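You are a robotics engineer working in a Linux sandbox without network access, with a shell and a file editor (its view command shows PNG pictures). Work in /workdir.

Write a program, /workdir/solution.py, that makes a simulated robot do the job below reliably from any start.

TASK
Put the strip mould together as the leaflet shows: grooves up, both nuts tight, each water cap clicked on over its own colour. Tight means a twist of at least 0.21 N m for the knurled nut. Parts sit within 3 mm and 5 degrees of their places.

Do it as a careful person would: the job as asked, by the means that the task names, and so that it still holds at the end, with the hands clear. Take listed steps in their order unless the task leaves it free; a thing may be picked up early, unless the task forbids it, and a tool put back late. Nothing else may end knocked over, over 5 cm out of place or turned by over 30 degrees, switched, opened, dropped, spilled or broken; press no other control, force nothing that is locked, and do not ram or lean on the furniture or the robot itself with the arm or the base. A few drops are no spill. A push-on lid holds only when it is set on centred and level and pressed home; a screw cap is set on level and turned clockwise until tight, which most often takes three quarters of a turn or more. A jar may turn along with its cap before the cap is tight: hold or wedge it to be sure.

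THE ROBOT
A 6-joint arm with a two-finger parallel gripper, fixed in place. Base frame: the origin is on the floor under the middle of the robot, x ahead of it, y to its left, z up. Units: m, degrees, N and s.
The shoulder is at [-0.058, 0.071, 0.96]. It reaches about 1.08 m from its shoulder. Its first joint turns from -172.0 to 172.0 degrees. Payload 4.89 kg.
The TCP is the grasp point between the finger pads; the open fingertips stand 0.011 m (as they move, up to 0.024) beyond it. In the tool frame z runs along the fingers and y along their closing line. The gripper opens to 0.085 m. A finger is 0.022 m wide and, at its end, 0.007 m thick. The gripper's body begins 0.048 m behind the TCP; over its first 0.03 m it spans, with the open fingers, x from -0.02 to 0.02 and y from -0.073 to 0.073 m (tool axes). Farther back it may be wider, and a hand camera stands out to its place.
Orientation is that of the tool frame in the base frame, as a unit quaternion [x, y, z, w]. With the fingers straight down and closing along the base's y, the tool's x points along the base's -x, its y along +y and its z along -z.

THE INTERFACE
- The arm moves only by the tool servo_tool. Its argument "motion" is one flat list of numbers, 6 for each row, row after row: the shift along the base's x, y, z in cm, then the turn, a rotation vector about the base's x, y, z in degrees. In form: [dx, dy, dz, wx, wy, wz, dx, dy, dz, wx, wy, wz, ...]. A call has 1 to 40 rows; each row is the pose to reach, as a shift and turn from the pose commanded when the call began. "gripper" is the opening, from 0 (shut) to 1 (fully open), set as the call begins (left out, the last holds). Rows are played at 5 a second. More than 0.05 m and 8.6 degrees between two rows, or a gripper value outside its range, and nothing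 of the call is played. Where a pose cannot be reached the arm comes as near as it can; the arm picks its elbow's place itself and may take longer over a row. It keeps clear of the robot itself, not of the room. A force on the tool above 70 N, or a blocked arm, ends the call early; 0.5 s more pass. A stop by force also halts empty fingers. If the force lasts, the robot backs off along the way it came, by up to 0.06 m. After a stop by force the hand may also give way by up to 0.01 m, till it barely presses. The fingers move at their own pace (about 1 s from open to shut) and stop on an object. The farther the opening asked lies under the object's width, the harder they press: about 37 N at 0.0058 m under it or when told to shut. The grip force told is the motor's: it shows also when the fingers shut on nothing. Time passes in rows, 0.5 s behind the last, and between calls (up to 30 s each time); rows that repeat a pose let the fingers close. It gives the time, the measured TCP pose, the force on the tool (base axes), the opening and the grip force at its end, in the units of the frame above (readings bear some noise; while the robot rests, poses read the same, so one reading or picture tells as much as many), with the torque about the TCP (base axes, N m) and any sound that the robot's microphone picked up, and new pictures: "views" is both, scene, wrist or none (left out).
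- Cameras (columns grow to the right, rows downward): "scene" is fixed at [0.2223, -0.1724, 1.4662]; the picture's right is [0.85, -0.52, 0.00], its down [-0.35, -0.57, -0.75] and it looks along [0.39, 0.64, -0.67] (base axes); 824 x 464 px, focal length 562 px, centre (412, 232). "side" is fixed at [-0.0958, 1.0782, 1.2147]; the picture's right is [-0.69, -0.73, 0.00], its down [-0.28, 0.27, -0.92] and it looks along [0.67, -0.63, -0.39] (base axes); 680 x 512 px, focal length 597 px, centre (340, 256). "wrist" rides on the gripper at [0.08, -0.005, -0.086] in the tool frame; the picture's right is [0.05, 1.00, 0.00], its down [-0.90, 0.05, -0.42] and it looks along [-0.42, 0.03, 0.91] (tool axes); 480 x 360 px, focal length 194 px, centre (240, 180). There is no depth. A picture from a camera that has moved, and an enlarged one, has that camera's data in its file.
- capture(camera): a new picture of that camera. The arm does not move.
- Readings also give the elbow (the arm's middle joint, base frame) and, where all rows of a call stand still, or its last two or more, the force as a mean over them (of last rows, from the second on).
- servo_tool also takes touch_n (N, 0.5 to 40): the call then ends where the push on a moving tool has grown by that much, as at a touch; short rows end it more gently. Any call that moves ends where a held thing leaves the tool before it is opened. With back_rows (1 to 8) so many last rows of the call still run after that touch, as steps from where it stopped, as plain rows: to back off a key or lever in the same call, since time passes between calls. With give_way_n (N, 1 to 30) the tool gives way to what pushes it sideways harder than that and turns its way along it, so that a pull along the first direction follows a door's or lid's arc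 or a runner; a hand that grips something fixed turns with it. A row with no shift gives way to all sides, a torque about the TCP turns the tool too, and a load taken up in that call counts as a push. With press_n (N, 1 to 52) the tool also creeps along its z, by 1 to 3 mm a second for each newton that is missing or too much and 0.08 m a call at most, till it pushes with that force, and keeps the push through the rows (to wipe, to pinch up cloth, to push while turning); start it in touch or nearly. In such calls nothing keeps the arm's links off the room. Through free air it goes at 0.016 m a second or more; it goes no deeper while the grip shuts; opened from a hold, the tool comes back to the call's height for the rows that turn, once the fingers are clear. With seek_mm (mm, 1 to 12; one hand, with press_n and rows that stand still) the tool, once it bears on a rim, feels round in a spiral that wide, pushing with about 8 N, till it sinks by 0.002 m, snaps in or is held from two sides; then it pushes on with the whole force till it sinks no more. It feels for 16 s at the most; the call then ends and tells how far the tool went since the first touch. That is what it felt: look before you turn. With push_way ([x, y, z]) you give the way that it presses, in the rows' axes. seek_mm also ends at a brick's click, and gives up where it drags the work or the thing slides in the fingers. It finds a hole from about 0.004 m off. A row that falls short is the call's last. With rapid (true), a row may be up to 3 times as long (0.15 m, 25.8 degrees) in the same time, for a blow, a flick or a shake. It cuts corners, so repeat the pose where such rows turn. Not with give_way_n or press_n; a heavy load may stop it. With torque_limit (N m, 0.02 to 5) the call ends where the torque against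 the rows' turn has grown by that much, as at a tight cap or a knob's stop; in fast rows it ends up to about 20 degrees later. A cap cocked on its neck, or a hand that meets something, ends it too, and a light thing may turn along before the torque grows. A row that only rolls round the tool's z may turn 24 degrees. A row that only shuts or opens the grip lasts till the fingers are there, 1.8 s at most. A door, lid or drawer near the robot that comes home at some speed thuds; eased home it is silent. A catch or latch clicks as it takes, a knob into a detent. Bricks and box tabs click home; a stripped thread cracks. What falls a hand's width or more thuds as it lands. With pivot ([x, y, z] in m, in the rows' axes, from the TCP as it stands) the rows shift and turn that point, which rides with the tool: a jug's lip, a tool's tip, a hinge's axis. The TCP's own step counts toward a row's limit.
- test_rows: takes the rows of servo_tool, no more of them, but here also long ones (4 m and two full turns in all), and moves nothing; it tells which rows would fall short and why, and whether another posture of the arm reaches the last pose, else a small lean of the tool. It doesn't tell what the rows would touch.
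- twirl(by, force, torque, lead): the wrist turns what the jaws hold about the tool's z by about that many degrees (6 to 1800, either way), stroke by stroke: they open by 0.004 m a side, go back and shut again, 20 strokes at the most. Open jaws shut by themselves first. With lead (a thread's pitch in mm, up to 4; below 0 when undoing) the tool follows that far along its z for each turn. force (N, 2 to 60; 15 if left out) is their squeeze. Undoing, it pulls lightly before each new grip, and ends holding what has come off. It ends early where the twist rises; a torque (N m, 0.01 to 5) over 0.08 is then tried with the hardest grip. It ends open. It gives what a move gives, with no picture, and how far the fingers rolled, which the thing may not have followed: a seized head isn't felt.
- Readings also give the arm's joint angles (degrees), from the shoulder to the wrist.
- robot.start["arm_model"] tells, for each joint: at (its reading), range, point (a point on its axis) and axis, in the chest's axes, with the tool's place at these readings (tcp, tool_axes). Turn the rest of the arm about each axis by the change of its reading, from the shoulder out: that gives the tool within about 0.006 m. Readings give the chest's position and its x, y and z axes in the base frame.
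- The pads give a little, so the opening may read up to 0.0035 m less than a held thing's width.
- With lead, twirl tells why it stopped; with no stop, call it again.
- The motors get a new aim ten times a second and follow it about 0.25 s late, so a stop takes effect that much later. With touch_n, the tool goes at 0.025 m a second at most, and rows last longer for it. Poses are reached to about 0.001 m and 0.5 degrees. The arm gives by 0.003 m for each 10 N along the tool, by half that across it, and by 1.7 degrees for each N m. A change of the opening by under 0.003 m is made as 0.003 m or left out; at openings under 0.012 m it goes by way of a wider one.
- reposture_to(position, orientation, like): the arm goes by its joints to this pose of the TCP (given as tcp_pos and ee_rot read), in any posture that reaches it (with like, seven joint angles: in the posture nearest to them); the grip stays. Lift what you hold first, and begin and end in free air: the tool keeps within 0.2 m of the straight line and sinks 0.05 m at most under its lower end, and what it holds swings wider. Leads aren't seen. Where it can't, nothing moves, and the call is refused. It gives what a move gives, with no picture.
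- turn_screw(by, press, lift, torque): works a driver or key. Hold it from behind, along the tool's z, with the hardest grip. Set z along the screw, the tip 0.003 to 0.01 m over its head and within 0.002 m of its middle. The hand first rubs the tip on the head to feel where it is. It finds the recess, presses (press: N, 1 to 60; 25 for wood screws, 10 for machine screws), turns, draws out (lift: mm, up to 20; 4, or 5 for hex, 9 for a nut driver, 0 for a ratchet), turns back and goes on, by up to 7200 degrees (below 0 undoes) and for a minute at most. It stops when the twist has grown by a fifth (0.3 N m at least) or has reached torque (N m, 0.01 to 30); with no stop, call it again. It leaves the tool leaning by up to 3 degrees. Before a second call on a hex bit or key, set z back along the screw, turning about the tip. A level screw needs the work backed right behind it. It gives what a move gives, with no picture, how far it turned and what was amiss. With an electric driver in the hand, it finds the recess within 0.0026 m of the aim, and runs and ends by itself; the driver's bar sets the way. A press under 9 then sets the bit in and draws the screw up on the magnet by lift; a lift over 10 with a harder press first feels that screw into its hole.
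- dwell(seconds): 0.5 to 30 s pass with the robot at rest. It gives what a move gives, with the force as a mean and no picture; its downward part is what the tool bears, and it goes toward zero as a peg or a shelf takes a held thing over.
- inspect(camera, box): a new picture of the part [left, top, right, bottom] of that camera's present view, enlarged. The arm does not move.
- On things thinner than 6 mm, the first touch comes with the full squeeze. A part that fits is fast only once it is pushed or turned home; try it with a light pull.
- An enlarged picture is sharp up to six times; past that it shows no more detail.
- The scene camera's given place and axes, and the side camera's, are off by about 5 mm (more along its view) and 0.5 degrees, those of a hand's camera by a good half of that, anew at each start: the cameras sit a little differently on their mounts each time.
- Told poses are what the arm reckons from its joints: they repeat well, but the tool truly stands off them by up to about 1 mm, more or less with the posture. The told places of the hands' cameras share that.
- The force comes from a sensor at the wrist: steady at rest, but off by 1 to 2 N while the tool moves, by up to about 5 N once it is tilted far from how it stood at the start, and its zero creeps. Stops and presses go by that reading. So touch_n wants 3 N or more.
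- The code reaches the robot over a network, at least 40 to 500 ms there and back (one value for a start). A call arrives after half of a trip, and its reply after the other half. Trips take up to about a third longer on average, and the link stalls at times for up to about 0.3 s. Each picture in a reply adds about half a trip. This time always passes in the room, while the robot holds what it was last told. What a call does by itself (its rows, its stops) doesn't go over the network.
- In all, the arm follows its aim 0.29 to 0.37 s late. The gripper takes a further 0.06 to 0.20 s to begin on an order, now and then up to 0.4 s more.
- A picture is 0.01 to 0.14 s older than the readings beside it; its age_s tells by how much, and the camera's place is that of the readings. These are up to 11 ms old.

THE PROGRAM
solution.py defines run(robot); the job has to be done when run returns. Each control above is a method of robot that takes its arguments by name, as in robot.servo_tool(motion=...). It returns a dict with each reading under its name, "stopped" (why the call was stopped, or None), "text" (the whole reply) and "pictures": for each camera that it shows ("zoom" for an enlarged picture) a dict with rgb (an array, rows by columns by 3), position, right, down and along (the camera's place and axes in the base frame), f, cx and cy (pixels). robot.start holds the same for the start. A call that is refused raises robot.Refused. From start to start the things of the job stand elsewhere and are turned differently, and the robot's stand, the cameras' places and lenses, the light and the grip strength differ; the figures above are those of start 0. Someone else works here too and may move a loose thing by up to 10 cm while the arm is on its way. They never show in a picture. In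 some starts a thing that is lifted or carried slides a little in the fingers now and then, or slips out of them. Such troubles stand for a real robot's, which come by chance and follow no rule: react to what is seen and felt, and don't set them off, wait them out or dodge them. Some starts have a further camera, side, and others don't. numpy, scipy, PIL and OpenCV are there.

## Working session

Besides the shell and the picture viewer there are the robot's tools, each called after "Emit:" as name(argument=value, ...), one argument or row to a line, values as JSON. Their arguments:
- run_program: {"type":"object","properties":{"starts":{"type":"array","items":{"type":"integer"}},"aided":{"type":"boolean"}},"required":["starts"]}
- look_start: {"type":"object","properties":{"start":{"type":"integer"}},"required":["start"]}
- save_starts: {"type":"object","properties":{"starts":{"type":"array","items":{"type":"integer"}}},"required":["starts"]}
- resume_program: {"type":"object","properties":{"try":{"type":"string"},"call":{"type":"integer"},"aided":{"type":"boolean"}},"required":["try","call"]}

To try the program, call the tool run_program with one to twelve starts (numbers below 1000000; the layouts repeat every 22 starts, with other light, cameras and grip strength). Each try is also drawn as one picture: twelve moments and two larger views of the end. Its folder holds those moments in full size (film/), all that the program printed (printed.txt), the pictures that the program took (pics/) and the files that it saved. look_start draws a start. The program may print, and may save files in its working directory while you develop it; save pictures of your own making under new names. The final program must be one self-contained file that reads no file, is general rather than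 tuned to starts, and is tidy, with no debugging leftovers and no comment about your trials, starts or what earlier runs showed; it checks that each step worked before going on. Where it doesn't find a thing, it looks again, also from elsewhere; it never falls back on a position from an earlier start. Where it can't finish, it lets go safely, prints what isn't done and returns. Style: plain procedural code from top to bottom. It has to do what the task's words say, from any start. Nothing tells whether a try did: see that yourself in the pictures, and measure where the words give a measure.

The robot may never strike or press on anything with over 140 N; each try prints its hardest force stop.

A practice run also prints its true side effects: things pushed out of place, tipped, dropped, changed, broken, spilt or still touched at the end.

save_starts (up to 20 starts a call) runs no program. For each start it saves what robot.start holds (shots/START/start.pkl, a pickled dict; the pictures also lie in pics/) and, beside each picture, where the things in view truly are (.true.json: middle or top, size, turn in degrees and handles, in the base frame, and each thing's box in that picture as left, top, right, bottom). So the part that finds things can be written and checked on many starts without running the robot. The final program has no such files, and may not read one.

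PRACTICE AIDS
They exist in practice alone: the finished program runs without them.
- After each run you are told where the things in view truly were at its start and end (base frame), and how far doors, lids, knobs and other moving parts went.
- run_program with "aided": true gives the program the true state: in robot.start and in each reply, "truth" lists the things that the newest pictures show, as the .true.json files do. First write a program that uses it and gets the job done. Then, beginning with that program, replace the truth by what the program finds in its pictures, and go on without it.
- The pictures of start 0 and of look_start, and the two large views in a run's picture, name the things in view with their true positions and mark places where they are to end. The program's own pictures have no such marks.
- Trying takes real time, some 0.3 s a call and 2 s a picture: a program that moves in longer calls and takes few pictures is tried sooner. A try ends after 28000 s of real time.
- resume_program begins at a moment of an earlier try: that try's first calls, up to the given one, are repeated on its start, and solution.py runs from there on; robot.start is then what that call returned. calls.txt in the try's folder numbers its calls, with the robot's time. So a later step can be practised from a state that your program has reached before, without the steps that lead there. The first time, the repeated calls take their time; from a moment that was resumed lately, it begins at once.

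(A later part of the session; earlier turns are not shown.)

Emit:
run_program(
  starts=[0,1,2],
)

```text
start 0: the program ran to its end; ended at 62 s after 96 calls; force stops 0; side effects: none; picture: runs/008_start0/film.png
truly, at the start (base frame, m): mould base middle [0.678, 0.551, 0.764], turned -81.0 degrees; guide pillar middle [0.709, 0.32, 0.768], turned 48.0 degrees; cavity insert middle [0.514, 0.697, 0.747], turned 13.0 degrees; end stop middle [0.499, 0.816, 0.747], turned 135.0 degrees; guide bush middle [0.818, 0.283, 0.746], turned 88.0 degrees; guide pillar middle [0.754, 0.32, 0.768], turned -172.0 degrees; cavity insert middle [0.61, 0.792, 0.747], turned 1.0 degrees; end stop middle [0.636, 0.24, 0.747], turned -35.0 degrees; guide bush middle [0.5, 0.221, 0.746], turned 93.0 degrees; runner block middle [0.601, 0.153, 0.747], turned -165.0 degrees; top plate middle [0.557, 0.523, 0.742], turned -79.0 degrees; sprue bush middle [0.508, 0.152, 0.747], turned -14.0 degrees; locating ring middle [0.513, 0.325, 0.74], turned -64.0 degrees; knurled nut middle [0.509, 0.426, 0.743], turned 128.0 degrees; knurled nut middle [0.686, 0.839, 0.743], turned -16.0 degrees; blue water cap middle [0.457, 0.515, 0.745], turned -88.0 degrees
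truly, at the end (base frame, m): mould base middle [0.678, 0.551, 0.764], turned -81.0 degrees; guide pillar middle [0.709, 0.32, 0.768], turned 48.0 degrees; cavity insert middle [0.514, 0.697, 0.747], turned 13.0 degrees; end stop middle [0.499, 0.816, 0.747], turned 135.0 degrees; guide bush middle [0.818, 0.283, 0.746], turned 88.0 degrees; guide pillar middle [0.754, 0.32, 0.768], turned -172.0 degrees; cavity insert middle [0.61, 0.792, 0.747], turned 1.0 degrees; end stop middle [0.636, 0.24, 0.747], turned -35.0 degrees; guide bush middle [0.5, 0.221, 0.746], turned 93.0 degrees; runner block middle [0.601, 0.153, 0.747], turned -165.0 degrees; top plate middle [0.557, 0.523, 0.742], turned -79.0 degrees; sprue bush middle [0.508, 0.152, 0.747], turned -14.0 degrees; locating ring middle [0.513, 0.325, 0.74], turned -64.0 degrees; knurled nut middle [0.509, 0.426, 0.743], turned 128.0 degrees; knurled nut middle [0.686, 0.839, 0.743], turned -16.0 degrees; blue water cap middle [0.457, 0.515, 0.745], turned -88.0 degrees
1.35   0.99  -0.32  -3.62   3.42   0.2    0.11  -0.34] rms 0.116
      mv t=28 n=6 {'gripper': 0.0} p [697.4 516.2 846.3] err [-0.33  0.   -0.19  0.23  0.02  0.19] F [0.5 0.2 0.4] T [0.06, 0.05, 0.01] w 0.0 g 27
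      mv t=29 n=3 {} p [697.6 516.  790.9] err [-0.13 -0.2   0.41  0.22  0.13  0.19] F [ 0.1 -0.3  0.5] T [0.05, 0.03, 0.02] w 0.0 g 27
      mv t=32 n=14 {'touch_n': 4} p [697.9 516.  779.2] err [ 0.17 -0.2  16.71  0.23  0.02  0.19] F [0.5 0.1 0.9] T [0.0, 0.05, 0.03] w 0.0 g 27 stopped in row 9: the force on the tool changed by as much as was asked; the commanded pose now lies on the row's line, as far along as the tool got
      mv t=33 n=3 {} p [697.9 516.  779.2] err [0.  0.  1.2 0.  0.  0. ] F [-0.  -0.2  2.7] T [-0.03, 0.06, 0.03] w 0.0 g 27
   adjust [692.05 553.59 735.36 -81.35   0.99  -0.31  -2.47   0.98   0.2    0.11  -0.34] rms 0.117
      mv t=34 n=3 {} p [697.9 515.9 846.7] err [ 0.17 -0.3   0.21  0.23  0.02  0.19] F [-0.1  0.6  0.4] T [-0.09, 0.0, 0.0] w 0.0 g 27
      mv t=37 n=8 {'gripper': 1.0} p [ 697.4  516.3 1025.2] err [-0.33  0.1  -0.16 -0.1  -0.24 -0.16] F [0.3 0.1 0. ] T [-0.02, 0.04, -0.01] w 85.1 g 0
      mv t=40 n=14 {'gripper': 1.0} p [ 693.8    7.7 1025.5] err [-0.36  0.    0.14 -0.17  0.1  -0.26] F [0.1 0.  0.3] T [0.01, 0.05, 0.01] w 85.1 g 0
      view 9 (720, 1440) f 582 real 27
      mv t=44 n=6 {'gripper': 1.0} p [ 666.7  186.3 1025.2] err [-0.39  0.65 -0.16 -0.17  0.1  -0.26] F [0.1 0.3 0.3] T [-0.02, 0.03, -0.01] w 85.1 g 0
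      view 10 (720, 1440) f 582 real 30
      mv t=47 n=6 {'gripper': 1.0} p [ 639.3  364.1 1024.9] err [-0.73  0.49 -0.46 -0.03 -0.12 -0.37] F [ 0.2 -0.3  0.4] T [0.05, 0.05, 0.01] w 85.1 g 0
      view 11 (1080, 1440) f 582 real 34
      mv t=51 n=6 {'gripper': 1.0} p [ 612.2  542.  1025.6] err [-0.76  0.44  0.24 -0.07 -0.13  0.21] F [ 0.1 -0.2  0.2] T [0.03, 0.03, 0.0] w 85.1 g 0
      view 12 (1080, 1440) f 582 real 38
      mv t=55 n=6 {'gripper': 1.0} p [ 579.3  712.1 1025.3] err [-0.7   0.66 -0.06 -0.29 -0.15  0.08] F [ 0.5 -0.2  0.5] T [0.03, 0.08, 0.0] w 85.1 g 0
      view 13 (1080, 1440) f 582 real 41
      mv t=58 n=4 {'gripper': 1.0} p [ 485.1  767.1 1025.1] err [-0.86  0.74 -0.26 -0.29 -0.15  0.08] F [ 0.2 -0.4  0.3] T [0.07, 0.04, 0.01] w 85.1 g 0
      view 14 (720, 1440) f 582 real 43
      mv t=61 n=4 {'gripper': 1.0} p [ 410.4  801.2 1025.2] err [-0.85  0.51 -0.16 -0.29 -0.15  0.08] F [0.3 0.2 0.5] T [-0.01, 0.07, -0.01] w 85.1 g 0
      view 15 (720, 1440) f 582 real 46

start 1: the program ran to its end; ended at 65 s after 100 calls; force stops 0; side effects: none; picture: runs/008_start1/film.png
truly, at the start (base frame, m): mould base middle [0.785, -0.094, 0.775], turned -138.0 degrees; guide pillar middle [0.638, -0.271, 0.779], turned 31.0 degrees; cavity insert middle [0.907, 0.059, 0.759], turned 139.0 degrees; end stop middle [0.448, -0.303, 0.759], turned -66.0 degrees; guide bush middle [0.681, -0.383, 0.758], turned 134.0 degrees; guide pillar middle [0.658, -0.307, 0.779], turned -86.0 degrees; cavity insert middle [0.692, 0.055, 0.759], turned -135.0 degrees; end stop middle [0.634, -0.391, 0.759], turned -60.0 degrees; guide bush middle [0.666, -0.491, 0.758], turned 1.0 degrees; runner block middle [0.584, -0.437, 0.759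], turned -51.0 degrees; top plate middle [0.693, -0.042, 0.755], turned -135.0 degrees; sprue bush middle [0.426, -0.234, 0.759], turned -58.0 degrees; locating ring middle [1.113, 0.008, 0.753], turned 110.0 degrees; knurled nut middle [0.912, 0.28, 0.756], turned 75.0 degrees; knurled nut middle [0.482, -0.198, 0.756], turned 96.0 degrees; blue water cap middle [0.546, -0.153, 0.758], turned -144.0 degrees
truly, at the end (base frame, m): mould base middle [0.785, -0.094, 0.775], turned -138.0 degrees; guide pillar middle [0.638, -0.271, 0.779], turned 31.0 degrees; cavity insert middle [0.907, 0.059, 0.759], turned 139.0 degrees; end stop middle [0.448, -0.303, 0.759], turned -66.0 degrees; guide bush middle [0.681, -0.383, 0.758], turned 134.0 degrees; guide pillar middle [0.658, -0.307, 0.779], turned -86.0 degrees; cavity insert middle [0.692, 0.055, 0.759], turned -135.0 degrees; end stop middle [0.634, -0.391, 0.759], turned -60.0 degrees; guide bush middle [0.666, -0.491, 0.758], turned 1.0 degrees; runner block middle [0.584, -0.437, 0.759], turned -51.0 degrees; top plate middle [0.693, -0.042, 0.755], turned -135.0 degrees; sprue bush middle [0.426, -0.234, 0.759], turned -58.0 degrees; locating ring middle [1.113, 0.008, 0.753], turned 110.0 degrees; knurled nut middle [0.912, 0.28, 0.756], turned 75.0 degrees; knurled nut middle [0.482, -0.198, 0.756], turned 96.0 degrees; blue water cap middle [0.546, -0.153, 0.758], turned -144.0 degrees
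    mv t=29 n=6 {'gripper': 0.0} p [ 769.1 -127.6  858.3] err [ 0.14  0.19 -0.12  0.05  0.1  -0.04] F [-0.5  0.4  0.3] T [-0.08, -0.18, 0.0] w 0.0 g 33
      mv t=30 n=3 {} p [ 769.4 -127.7  802.2] err [ 0.44  0.09 -0.22  0.05  0.1  -0.04] F [-0.6  0.1  0.6] T [-0.02, -0.09, 0.01] w 0.0 g 33
      mv t=32 n=14 {'touch_n': 4} p [ 769.4 -127.8  791.6] err [ 0.44 -0.01 17.18  0.05  0.1  -0.04] F [-0.6  0.   0.5] T [0.0, -0.09, 0.03] w 0.0 g 33 stopped in row 8: the force on the tool changed by as much as was asked; the commanded pose now lies on the row's line, as far along as the tool got
      mv t=34 n=3 {} p [ 769.4 -127.8  791.6] err [0.  0.  1.2 0.  0.  0. ] F [-1.2  0.3  3. ] T [0.01, -0.13, 0.02] w 0.0 g 34
   adjust [ 795.   -104.14  749.15 -137.76    0.93   -1.08    0.57   -1.35   -0.08   -0.01   -0.12] rms 0.122
      mv t=35 n=3 {} p [ 768.2 -127.8  858.6] err [-0.76 -0.01  0.18 -0.05 -0.1  -0.04] F [-0.3  0.4  0.3] T [-0.05, -0.05, -0.01] w 0.0 g 33
      mv t=38 n=8 {'gripper': 1.0} p [ 768.2 -127.6 1038.9] err [-0.76  0.19 -0.25 -0.21  0.09 -0.04] F [-0.2  0.5  0. ] T [-0.08, -0.03, -0.01] w 85.3 g 0
      mv t=41 n=14 {'gripper': 1.0} p [ 340.7 -407.8 1038.7] err [-0.75  0.14 -0.45 -0.1  -0.23  0.4 ] F [ 0.   0.7 -0.3] T [-0.11, -0.01, -0.01] w 85.3 g 0
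      view 9 (720, 1440) f 507 real 29
      mv t=45 n=6 {'gripper': 1.0} p [ 474.6 -286.7 1038.8] err [-0.11  0.23 -0.35 -0.13 -0.11 -0.12] F [-1.1  1.  -0.4] T [-0.17, -0.16, 0.01] w 85.3 g 0
      view 10 (720, 1440) f 507 real 32
      mv t=48 n=6 {'gripper': 1.0} p [ 608.  -165.8 1038.6] err [ 0.04  0.12 -0.55 -0.16 -0.08  0.39] F [-0.1  1.  -0.5] T [-0.17, -0.03, -0.02] w 85.3 g 0
      view 11 (1080, 1440) f 507 real 35
      mv t=52 n=6 {'gripper': 1.0} p [ 741.2  -45.  1039. ] err [-0.01 -0.09 -0.15  0.05  0.07  0.18] F [ 0.1  0.  -0.7] T [-0.04, -0.02, 0.0] w 85.3 g 0
      view 12 (1080, 1440) f 507 real 39
      mv t=56 n=6 {'gripper': 1.0} p [ 874.5   75.8 1039. ] err [ 0.03 -0.3  -0.15 -0.08 -0.25  0.04] F [-0.1  0.6 -0.3] T [-0.13, -0.02, 0.0] w 85.3 g 0
      view 13 (1080, 1440) f 507 real 43
      mv t=60 n=4 {'gripper': 1.0} p [ 909.5  176.7 1039.3] err [-0.32 -0.04  0.15 -0.15 -0.1   0.13] F [-0.1  0.9 -0.2] T [-0.15, -0.05, -0.01] w 85.3 g 0
      view 14 (720, 1440) f 507 real 45
      mv t=64 n=3 {'gripper': 1.0} p [ 891.   244.4 1039.3] err [-0.56 -0.3   0.15 -0.15 -0.1   0.13] F [ 0.2  0.4 -0.2] T [-0.09, -0.01, -0.01] w 85.3 g 0
      view 15 (720, 1440) f 507 real 48

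start 2: the program ran to its end; ended at 55 s after 97 calls; force stops 0; side effects: none; picture: runs/008_start2/film.png
truly, at the start (base frame, m): mould base middle [0.732, 0.304, 0.767], turned -101.0 degrees; guide pillar middle [0.712, 0.058, 0.771], turned 38.0 degrees; cavity insert middle [0.878, 0.678, 0.749], turned -3.0 degrees; end stop middle [0.557, 0.58, 0.749], turned 122.0 degrees; guide bush middle [0.545, 0.509, 0.748], turned -50.0 degrees; guide pillar middle [0.758, 0.056, 0.771], turned 174.0 degrees; cavity insert middle [0.736, 0.593, 0.749], turned 174.0 degrees; end stop middle [0.657, -0.017, 0.749], turned 150.0 degrees; guide bush middle [0.618, -0.078, 0.748], turned 150.0 degrees; runner block middle [0.532, 0.229, 0.749], turned -147.0 degrees; top plate middle [0.614, 0.32, 0.744], turned -94.0 degrees; sprue bush middle [0.577, 0.065, 0.749], turned 114.0 degrees; locating ring middle [0.83, -0.012, 0.742], turned -88.0 degrees; knurled nut middle [0.573, 0.142, 0.745], turned -176.0 degrees; knurled nut middle [0.912, -0.021, 0.745], turned -170.0 degrees; blue water cap middle [0.688, -0.05, 0.747], turned -27.0 degrees
truly, at the end (base frame, m): mould base middle [0.732, 0.304, 0.767], turned -101.0 degrees; guide pillar middle [0.712, 0.058, 0.771], turned 38.0 degrees; cavity insert middle [0.878, 0.678, 0.749], turned -3.0 degrees; end stop middle [0.557, 0.58, 0.749], turned 122.0 degrees; guide bush middle [0.545, 0.509, 0.748], turned -50.0 degrees; guide pillar middle [0.758, 0.056, 0.771], turned 174.0 degrees; cavity insert middle [0.736, 0.593, 0.749], turned 174.0 degrees; end stop middle [0.657, -0.017, 0.749], turned 150.0 degrees; guide bush middle [0.618, -0.078, 0.748], turned 150.0 degrees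; runner block middle [0.532, 0.229, 0.749], turned -147.0 degrees; top plate middle [0.614, 0.32, 0.744], turned -94.0 degrees; sprue bush middle [0.577, 0.065, 0.749], turned 114.0 degrees; locating ring middle [0.83, -0.012, 0.742], turned -88.0 degrees; knurled nut middle [0.573, 0.142, 0.745], turned -176.0 degrees; red water cap middle [0.542, -0.008, 0.747], turned -123.0 degrees; blue water cap middle [0.501, 0.056, 0.747], turned 62.0 degrees
   -0.      0.29] rms 0.134
      mv t=25 n=6 {'gripper': 0.0} p [739.9 262.8 851.4] err [-0.08 -0.05 -0.8  -0.11  0.01  0.17] F [ 0.4 -0.2 -0.2] T [0.03, 0.04, 0.02] w 0.0 g 17
      mv t=26 n=3 {} p [739.9 262.8 796.1] err [-0.08 -0.05 -0.1  -0.11  0.01  0.17] F [-0.4  0.1 -0.1] T [-0.01, -0.06, 0.0] w 0.0 g 18
      mv t=29 n=14 {'touch_n': 4} p [740.1 262.8 782.2] err [ 0.12 -0.05 14.   -0.11  0.01  0.17] F [ 0.3 -0.3  0.9] T [0.02, 0.04, 0.0] w 0.0 g 17 stopped in row 10: the force on the tool changed by as much as was asked; the commanded pose now lies on the row's line, as far along as the tool got
      mv t=30 n=3 {} p [740.  262.8 782.2] err [-0.1  0.   1.2  0.   0.   0. ] F [-0.2 -0.4  2.9] T [0.08, 0.08, 0.0] w 0.0 g 17
   adjust [ 747.58  300.89  737.85 -101.3     1.02   -1.03   -2.9     0.26    0.61   -0.      0.29] rms 0.133
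      mv t=32 n=3 {} p [739.3 262.8 851.9] err [-0.68 -0.05 -0.3  -0.11  0.01  0.17] F [-0.1 -0.2 -0.4] T [0.03, -0.02, -0.01] w 0.0 g 17
      mv t=34 n=8 {'gripper': 1.0} p [ 739.7  262.9 1027.6] err [-0.28  0.05 -0.25  0.46 -0.05 -0.29] F [ 0.4  0.1 -0.2] T [-0.02, 0.06, 0.02] w 84.9 g 0
      mv t=37 n=14 {'gripper': 1.0} p [ 563.  -213.  1027.6] err [-0.3  -0.04 -0.25  0.32  0.16 -0.08] F [ 0.1  0.6 -0.5] T [-0.09, 0.02, 0.0] w 84.9 g 0
      view 9 (720, 1440) f 490 real 27
      mv t=40 n=6 {'gripper': 1.0} p [ 598.3  -35.9 1027.4] err [-0.28  0.55 -0.45  0.08 -0.16 -0.33] F [-0.1 -0.5  0.4] T [0.06, -0.01, 0.02] w 84.9 g 0
      view 10 (720, 1440) f 490 real 30
      mv t=43 n=6 {'gripper': 1.0} p [ 633.3  140.8 1027.8] err [-0.56  0.74 -0.05 -0.24  0.1  -0.36] F [ 0.  -0.3 -0.1] T [0.03, 0.01, 0.01] w 84.9 g 0
      view 11 (1080, 1440) f 490 real 33
      mv t=46 n=6 {'gripper': 1.0} p [ 668.8  316.8 1027.2] err [-0.34  0.23 -0.65  0.22 -0.06 -0.43] F [-0.1 -0.3 -0.6] T [0.03, -0.05, 0.01] w 84.9 g 0
      view 12 (1080, 1440) f 490 real 37
      mv t=49 n=6 {'gripper': 1.0} p [ 704.5  492.9 1027. ] err [ 0.09 -0.18 -0.85  0.17 -0.05  0.14] F [ 0.  -0.6 -0.2] T [0.07, -0.02, 0.01] w 84.9 g 0
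      view 13 (1080, 1440) f 490 real 40
      mv t=52 n=5 {'gripper': 1.0} p [ 681.8  613.3 1026.7] err [-0.91 -0.13 -1.15  0.17 -0.05  0.14] F [ 0.1 -0.2 -0.1] T [0.01, 0.01, 0.01] w 84.9 g 0
      view 14 (720, 1440) f 490 real 43
      mv t=54 n=3 {'gripper': 1.0} p [ 620.   663.1 1028. ] err [-0.09  0.34  0.15  0.28 -0.06  0.15] F [ 0.3  0.  -0.3] T [0.0, 0.02, 0.01] w 84.9 g 0
      view 15 (720, 1440) f 490 real 46
```

```bash
cd /workdir; for d in $(ls -d runs/* | tail -3); do echo $d; grep -v -e ' mv ' -e ' view ' $d/printed.txt | cut -c1-150; du -sh $d; done
```

```text
runs/008_start0
   spot 0.293 0.781 [691. 550. 742.]
   spot 0.3 0.807 [696. 554. 736.]
   spot 0.194 0.422 [1188.  401.  352.]
   base 1.009 [697.95 553.98 732.76] -81.687
   calib 0.8 [-1.58  0.21  0.78  0.09 -0.08 -0.01]
   calib 0.81 [-1.48  0.08  2.24  0.09 -0.24 -0.02]
   adjust [694.09 553.65 738.12 -81.56   0.99  -0.     0.02  -0.04   0.08  -0.01  -0.15] rms 0.048
   calib 0.79 [-0.84 -1.68 -0.16 -0.35 -0.01 -0.08]
   adjust [691.88 553.84 738.4  -81.34   0.99  -0.07  -1.33  -0.77   0.19   0.13  -0.34] rms 0.098
   calib 0.74 [-0.42 -0.31 -0.04  0.19  0.1   0.04]
   adjust [691.95 553.46 736.1  -81.46   0.99  -0.11  -2.01   0.86   0.24   0.06  -0.24] rms 0.124
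   calib 0.79 [-0.17  0.26  0.11 -0.07  0.   -0.04]
   adjust [692.05 553.51 734.98 -81.45   0.99  -0.24  -2.54   1.33   0.22   0.09  -0.25] rms 0.12
   calib 0.79 [ 0.2  -0.04  0.15  0.02 -0.01  0.02]
   adjust [692.05 553.59 732.65 -81.35   0.99  -0.32  -3.62   3.42   0.2    0.11  -0.34] rms 0.116
   adjust [692.05 553.59 735.36 -81.35   0.99  -0.31  -2.47   0.98   0.2    0.11  -0.34] rms 0.117
25M	runs/008_start0
runs/008_start1
   spot 0.286 0.829 [858. -83. 680.]
   spot 0.3 0.648 [ 801. -116.  715.]
   base 0.916 [ 794.96 -101.7   751.57] -137.838
   calib 0.75 [-0.19 -0.5  -1.42  0.06 -0.01 -0.01]
   calib 0.76 [-0.13 -0.75 -1.91  0.05 -0.05 -0.01]
   adjust [ 795.24 -103.23  749.07 -137.81    0.92   -0.03   -0.     -0.01   -0.11   -0.06   -0.05] rms 0.033
   calib 0.76 [ 0.46 -0.53 -0.05 -0.07  0.18 -0.08]
   adjust [ 795.   -103.8   749.19 -137.69    0.92   -1.02    0.53    0.21   -0.07    0.02   -0.17] rms 0.057
   calib 0.7 [-0.24  0.12 -0.14  0.19 -0.02  0.02]
   adjust [ 794.69 -104.06  748.73 -137.98    0.92   -0.7     0.53    0.41   -0.03   -0.11    0.09] rms 0.076
   calib 0.77 [-0.07  0.52 -0.13 -0.02  0.06 -0.  ]
   adjust [ 795.04 -104.    751.73 -137.65    0.92   -1.2     1.45   -3.27   -0.08    0.02   -0.22] rms 0.093
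   calib 0.78 [-0.41 -0.01 -0.09 -0.05 -0.11  0.01]
   adjust [ 795.   -104.14  745.97 -137.75    0.93   -1.05   -0.56    1.61   -0.08   -0.01   -0.12] rms 0.122
   adjust [ 795.   -104.14  749.15 -137.76    0.93   -1.08    0.57   -1.35   -0.08   -0.01   -0.12] rms 0.122
29M	runs/008_start1
runs/008_start2
   spot 0.286 0.812 [730. 323. 750.]
   spot 0.3 0.724 [750. 302. 750.]
   base 1.026 [755.53 300.9  739.76] -101.02
   calib 0.76 [-1.77 -0.21 -0.86 -0.24 -0.62 -0.02]
   calib 0.77 [-2.63  0.31  0.09 -0.28 -0.71 -0.01]
   adjust [ 749.5   301.75  740.38 -101.36    1.02   -0.     -0.01    0.04    0.65    0.03    0.37] rms 0.035
   calib 0.75 [-0.43 -1.9   0.06 -0.05 -0.01 -0.04]
   adjust [ 747.44  301.23  740.45 -101.35    1.01   -0.92   -1.67   -0.79    0.66    0.05    0.36] rms 0.038
   calib 0.7 [-0.51 -0.15 -0.27  0.07  0.14 -0.  ]
   adjust [ 747.47  300.83  736.75 -101.42    1.02   -1.1    -3.15    1.66    0.66   -0.      0.41] rms 0.094
   calib 0.78 [ 0.22  0.14 -0.25 -0.07  0.01 -0.05]
   adjust [ 747.54  300.73  735.61 -101.52    1.02   -0.91   -3.67    2.24    0.64   -0.06    0.49] rms 0.095
   calib 0.76 [ 0.55 -0.23  0.15  0.15 -0.08  0.04]
   adjust [ 747.58  300.89  737.84 -101.3     1.02   -1.03   -2.91    0.26    0.61   -0.      0.29] rms 0.134
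   adjust [ 747.58  300.89  737.85 -101.3     1.02   -1.03   -2.9     0.26    0.61   -0.      0.29] rms 0.133
33M	runs/008_start2
```

```bash
cd /workdir && ls && ls src dev tools runs && cat src/10_head.py src/20_shapes.py src/30_arm.py
```

```text
dev
pics
runs
shots
solution.py
src
start0
tools
dev:
cal0.pkl
devhooks.py
e1.py
e2.py
e3.py
e4.py
explib.py
geo.py
m1.py
m2.py
t1.py

runs:
002_start0
004_start0
005_start0
006_start0
008_start0
008_start1
008_start2

src:
10_head.py
20_shapes.py
30_arm.py
40_vision.py
50_base.py

tools:
mont.py
util.py
"""Put the strip mould together.

Lengths are in mm, angles in degrees, forces in N. A pose is a 4 x 4 matrix in the
robot's base frame. Things are located by fitting their edges to the wrist camera's
pictures; every part is looked at before it is gripped, in the hand, and once it is in.
"""
from itertools import combinations, permutations, product
from types import SimpleNamespace

import cv2
import numpy as np
from numpy.linalg import inv, norm
from scipy import ndimage
from scipy.optimize import least_squares
from scipy.spatial import cKDTree
from scipy.spatial.transform import Rotation

S = SimpleNamespace()  # what is known of the robot and the bench


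class Trouble(Exception):
    """A step did not work out."""


# ---------------------------------------------------------------- poses

def pose(x=0.0, y=0.0, z=0.0, yaw=0.0, pitch=0.0, roll=0.0):
    T = np.eye(4)
    T[:3, :3] = Rotation.from_euler("ZYX", [yaw, pitch, roll], degrees=True).as_matrix()
    T[:3, 3] = x, y, z
    return T


def twist(v):
    """The pose for a shift and a rotation vector."""
    T = np.eye(4)
    T[:3, :3] = Rotation.from_rotvec(v[3:6], degrees=True).as_matrix()
    T[:3, 3] = v[:3]
    return T


def change(A, B):
    """Shift and rotation vector, in the outer frame's axes, that lead from pose A to B."""
    turn = Rotation.from_matrix(B[:3, :3] @ A[:3, :3].T).as_rotvec(degrees=True)
    return np.r_[B[:3, 3] - A[:3, 3], turn]


def changed(A, v):
    T = twist(v)
    T[:3, :3] = T[:3, :3] @ A[:3, :3]
    T[:3, 3] += A[:3, 3]
    return T


def raised(T, dz):
    return pose(z=dz) @ T


def apply(T, points):
    return np.asarray(points, float) @ T[:3, :3].T + T[:3, 3]


def unit(v):
    return v / (norm(v, axis=-1, keepdims=True) + 1e-12)


def heading(v):
    return np.degrees(np.arctan2(v[1], v[0]))


def angle_between(a, b):
    return np.degrees(np.arccos(np.clip(unit(np.array(a, float)) @ unit(np.array(b, float)), -1, 1)))


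def wrapped(angle):
    return (angle + 180) % 360 - 180


# ---------------------------------------------------------------- the kit
# A shape is a list of stacks. A stack's levels are (z, radius) or (z, half x, half y).
# The sizes are nominal; the kit's scale is measured at the start.

def solid(*levels, at=(0, 0)):
    return np.array(at, float), np.array(levels, float), True


def hollow(*levels, at=(0, 0)):
    return np.array(at, float), np.array(levels, float), False


NIPPLES = [(x, -55.9) for x in (-110, -55, 55, 110)]
SHAPES = {
    "base": [solid((0, 152, 55), (8, 152, 55), at=(0, -15)),
             solid((8, 146, 36), (19, 146, 36)),
             hollow((8, 19.35, 7.4), (19, 19.35, 7.4))]
    + [hollow((8, 97.35, 8.4), (19, 97.35, 8.4), at=(0, y)) for y in (-19, 19)]
    + [hollow((8, 7.35, 22.4), (19, 7.35, 22.4), at=(x, 0)) for x in (-109, 109)]
    + [hollow((8, 6.3), (19, 6.3), at=(x, 0)) for x in (-130, 130)]
    + [solid((20, 3.7), (56, 3.8), (57, 3), at=(x, 0)) for x in (-62, 62)]
    + [solid((8, 9.4), (18, 9.4), (18, 4.4), (27.6, 4.4), (30, 3), at=at) for at in NIPPLES],
    "runner block": [solid((0.5, 18, 7), (21, 18, 7))],
    "cavity insert": [solid((0.5, 97, 8), (21.2, 97, 8)),
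                      hollow((19, 90.7, 3.8), (21.2, 90.7, 3.8))],
    "end stop": [solid((0.5, 22, 7), (21, 22, 7))],
    "guide pillar": [solid((0, 4.8), (1.4, 6), (55.6, 6), (57, 4.8))],
    "top plate": [solid((0.5, 146, 28), (11, 146, 28))]
    + [hollow((0.5, r), (11, r), at=(x, 0))
       for x, r in ((-130, 9.45), (-62, 4.6), (0, 6.35), (62, 4.6), (130, 9.45))],
    "guide bush": [solid((0.8, 8.9), (11, 8.9), (11, 12), (19.6, 12)),
                   hollow((0.8, 6.3), (19.6, 6.3))],
    "sprue bush": [solid((1, 6), (11, 6), (11, 11), (20.5, 11), (22, 9.5)),
                   hollow((17, 1.5), (22, 4.2))],
    "locating ring": [solid((0, 20), (8.4, 20)), hollow((0, 11.35), (8.4, 11.35))],
    "knurled nut": [solid((0, 9), (5, 9), (5, 14.7), (14.5, 14.7)),
                    hollow((0, 4.35), (14.5, 4.35))],
    "red cap": [solid((0, 8), (16.5, 8), (18, 6.5)), hollow((0, 4.8), (13, 4.8))],
    "rack": [solid((0, 65, 22), (18, 65, 22))]
    + [hollow((4, 7), (18, 7), at=(x, 0)) for x in (-45, 0, 45)],
}
SHAPES["blue cap"] = SHAPES["red cap"]


def outside(kind, points):
    """Roughly how far points (in the thing's frame) lie outside it; below zero inside."""
    points = points / S.scale
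    gap = np.full(points.shape[:-1], np.inf)
    for at, levels, is_solid in SHAPES[kind]:
        x, y, z = points[..., 0] - at[0], points[..., 1] - at[1], points[..., 2]
        half = [np.interp(z, levels[:, 0], size) for size in levels.T[1:]]
        if len(half) == 1:
            d = np.hypot(x, y) - half[0]
        else:
            d = np.maximum(abs(x) - half[0], abs(y) - half[1])
        d = np.maximum(d, np.maximum(levels[0, 0] - z, z - levels[-1, 0]))
        gap = np.minimum(gap, d) if is_solid else np.maximum(gap, -d)
    return gap * S.scale


def edges(kind, step, eye=None):
    """Points and directions along a thing's edges, and along its outline seen from eye."""
    points, ways = [], []
    for at, levels, is_solid in SHAPES[kind]:
        lines = []
        if levels.shape[1] == 2:
            for z, r in levels:
                a = np.linspace(0, 2 * np.pi, max(6, int(2 * np.pi * r / step)), endpoint=False)
                points.append(np.c_[at[0] + r * np.cos(a), at[1] + r * np.sin(a), 0 * a + z])
                ways.append(np.c_[-np.sin(a), np.cos(a), 0 * a])
            if is_solid and eye is not None:
                z, r = levels.T
                to_eye = eye[:2] / S.scale - at
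                spread = np.arccos(np.minimum(1, r / (norm(to_eye) + 1e-9)))
                for a in np.radians(heading(to_eye)) + np.array([spread, -spread]):
                    q = np.c_[at[0] + r * np.cos(a), at[1] + r * np.sin(a), z]
                    lines += [(q[i], q[i + 1]) for i in range(len(z) - 1) if z[i + 1] - z[i] > 3]
        else:
            q = np.array([[[at[0] + i * a, at[1] + j * b, z]
                           for i, j in ((1, 1), (-1, 1), (-1, -1), (1, -1))] for z, a, b in levels])
            lines += [(ring[k], ring[k - 1]) for ring in q for k in range(4)]
            lines += [(q[0, k], q[-1, k]) for k in range(4)]
        for a, b in lines:
            n = int(norm(b - a) / step)
            points.append(a + (b - a) * ((np.arange(n) + 0.5) / max(n, 1))[:, None])
            ways.append(np.tile(unit(b - a), (n, 1)))
    return np.vstack(points) * S.scale, np.vstack(ways)


def corners(kind):
    """The corners of the box round a thing, in its own frame."""
    points = edges(kind, 2)[0]
    return np.array(list(product(*zip(points.min(0), points.max(0)))))


def middle(kind):
    return corners(kind).mean(0)


def extent(kind):
    return np.ptp(corners(kind), axis=0)


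# ---------------------------------------------------------------- the arm

def read_arm(start):
    """Link lengths of the arm, from its model."""
    model = start["arm_model"]
    point = (np.array(model["point"]) + start["chest position"]) * 1000
    axis = np.array(model["axis"])
    tcp = (np.array(model["tcp"]) + start["chest position"]) * 1000
    S.shoulder = np.r_[point[0, :2], point[1, 2]]
    S.upper_arm = norm(np.cross(point[3] - point[1], axis[1]))
    S.forearm = norm(np.cross(point[4] - point[3], axis[1]))
    S.wrist_side = (point[5] - point[0]) @ axis[1]
    S.wrist_ahead = abs((point[6] - point[5]) @ axis[5])
    S.tool_length = abs((tcp - point[5]) @ axis[6])


def wrist(position, way):
    """For a tool at position pointing along way: the wrist's centre, its side and forward axes."""
    centre = position - S.tool_length * way
    out = (centre - S.shoulder)[:2]
    turn = np.arctan2(out[1], out[0]) - np.arcsin(min(1, S.wrist_side / norm(out)))
    side = np.array([-np.sin(turn), np.cos(turn), 0])
    return centre, side, unit(np.cross(way, side))


def roll_of(T):
    """The last joint's angle; zero with the camera on the robot's side."""
    ahead = wrist(T[:3, 3], T[:3, 2])[2]
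    return np.degrees(np.arctan2(ahead @ T[:3, 1], -ahead @ T[:3, 0]))


def tool_pose(position, way, roll):
    T = np.eye(4)
    back = -wrist(position, way)[2]
    T[:3] = np.c_[back, np.cross(way, back), way, position]
    return T @ pose(yaw=roll)


def hand_down(position, yaw, lean=0.0):
    """Fingers down, the camera behind them as seen along yaw, the tips leaning ahead."""
    return pose(*position, yaw=yaw, pitch=180 - lean)


def forearm_end(T):
    centre, side, ahead = wrist(T[:3, 3], T[:3, 2])
    return centre - S.wrist_ahead * ahead - S.wrist_side * side


def slack(T):
    """How much of the arm's length is to spare at this pose; below zero it is out of reach."""
    if abs(roll_of(T)) > 172:
        return -100.0
    span = norm(forearm_end(T) - S.shoulder)
    return min(S.upper_arm + S.forearm - 3 - span, span - 170)


def tip_length(width):
    """How far the fingertips stand beyond the TCP; the fingers swing on 57.5 mm links."""
    return np.sqrt(57.5 ** 2 - (width / 2 - 5.5) ** 2) - 33.3


def hand_balls(width):
    """The gripper and its camera as balls (x, y, z, radius) in the tool frame."""
    y, tip = width / 2, tip_length(width)
    finger = [(x, y + 3.7, tip - back, 3.7)
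              for x in (-7.6, -2.5, 2.5, 7.6) for back in np.linspace(3.7, 36, 8)]
    finger += [(x, y + 7, tip - back, 6) for x in (-3, 3) for back in (24, 33)]
    finger += [(x, side, z, 11) for x in (-8, 8) for side, z in (
        (y + 12, tip - 48), (y + 21, tip - 55), (y / 2 + 38, tip - 72), (y / 4 + 46, -70),
        (y / 4 + 46, -88), (y / 2 + 12, -48), (y / 4 + 14, -64), (34, -88))]
    finger = np.array(finger)
    body = [(0, 0, -98, 38), (0, 0, -135, 42), (0, 0, -170, 42), (0, 0, -205, 42),
            (-42, 0, -118, 27), (*apply(S.mount, [0, 0, -17]), 25), (52, 0, -120, 14)]
    return np.vstack([finger, finger * [1, -1, 1, 1], body])


def robot_balls(T, width):
    """The hand, wrist and forearm as balls in the base frame."""
    hand = hand_balls(width)
    centre, side, ahead = wrist(T[:3, 3], T[:3, 2])
    end = forearm_end(T)
    span = min(norm(end - S.shoulder), S.upper_arm + S.forearm)
    along = (span ** 2 + S.upper_arm ** 2 - S.forearm ** 2) / (2 * span)
    out = unit(end - S.shoulder)
    elbow = (S.shoulder + along * out
             + np.sqrt(max(0, S.upper_arm ** 2 - along ** 2)) * np.cross(out, side))
    chain = [centre, centre - (S.wrist_ahead + 15) * ahead, end - 20 * side, elbow]
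    links = np.vstack([np.linspace(a, b, 6) for a, b in zip(chain, chain[1:])])
    return np.vstack([np.c_[apply(T, hand[:, :3]), hand[:, 3]],
                      np.c_[links, np.full(len(links), 46)]])


def note(reply):
    """Take over the readings of a reply."""
    S.reply = reply
    S.hand = pose(*np.array(reply["tcp_pos"]) * 1000)
    S.hand[:3, :3] = Rotation.from_quat(reply["ee_rot"]).as_matrix()
    S.width = reply["width"] * 1000
    S.force = np.array(reply.get("mean force", reply["wrist_force"]))


def play(poses, width=None, **options):
    """Move through the poses, one a row. True if the arm got through them all."""
    if width is not None:
        options["gripper"] = float(np.clip(width / 85, 0, 1))
    for first in range(0, len(poses), 40):
        batch = poses[first:first + 40]
        rows = np.array([change(S.aim, T) for T in batch]) / [10, 10, 10, 1, 1, 1]
        note(S.robot.servo_tool(motion=rows.ravel().tolist(), **options))
        dev_move(batch, options)  #dev
        if S.reply["stopped"] or "out of reach" in S.reply["text"]:
            S.aim = S.hand.copy()
            return False
        S.aim = batch[-1].copy()
    return True


def line(A, B, step):
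    """Poses from A to B in rows of at most step."""
    v = change(A, B)
    n = int(max(1, np.ceil(norm(v[:3]) / step), np.ceil(norm(v[3:]) / 7)))
    return [changed(A, v * (i + 1) / n) for i in range(n)]


def slide(goal, step=25, rest=0, **options):
    """Go straight to goal and stay for so many rows."""
    return play(line(S.aim, goal, step) + [goal] * rest, **options)


def swing(A, B):
    """Rows from A to B that keep the last joint within its range."""
    rolls = roll_of(A), roll_of(B)
    n = max(1, int(norm(change(A, B)[:3]) / 40))
    while True:
        poses = [tool_pose((1 - t) * A[:3, 3] + t * B[:3, 3], unit((1 - t) * A[:3, 2] + t * B[:3, 2]),
                           (1 - t) * rolls[0] + t * rolls[1]) for t in np.arange(1, n + 1) / n]
        steps = np.array([change(a, b) for a, b in zip([A] + poses, poses)])
        excess = max(norm(steps[:, :3], axis=1).max() / 40, norm(steps[:, 3:], axis=1).max() / 8)
        if excess <= 1:
            return poses
        n = int(n * excess) + 1
```

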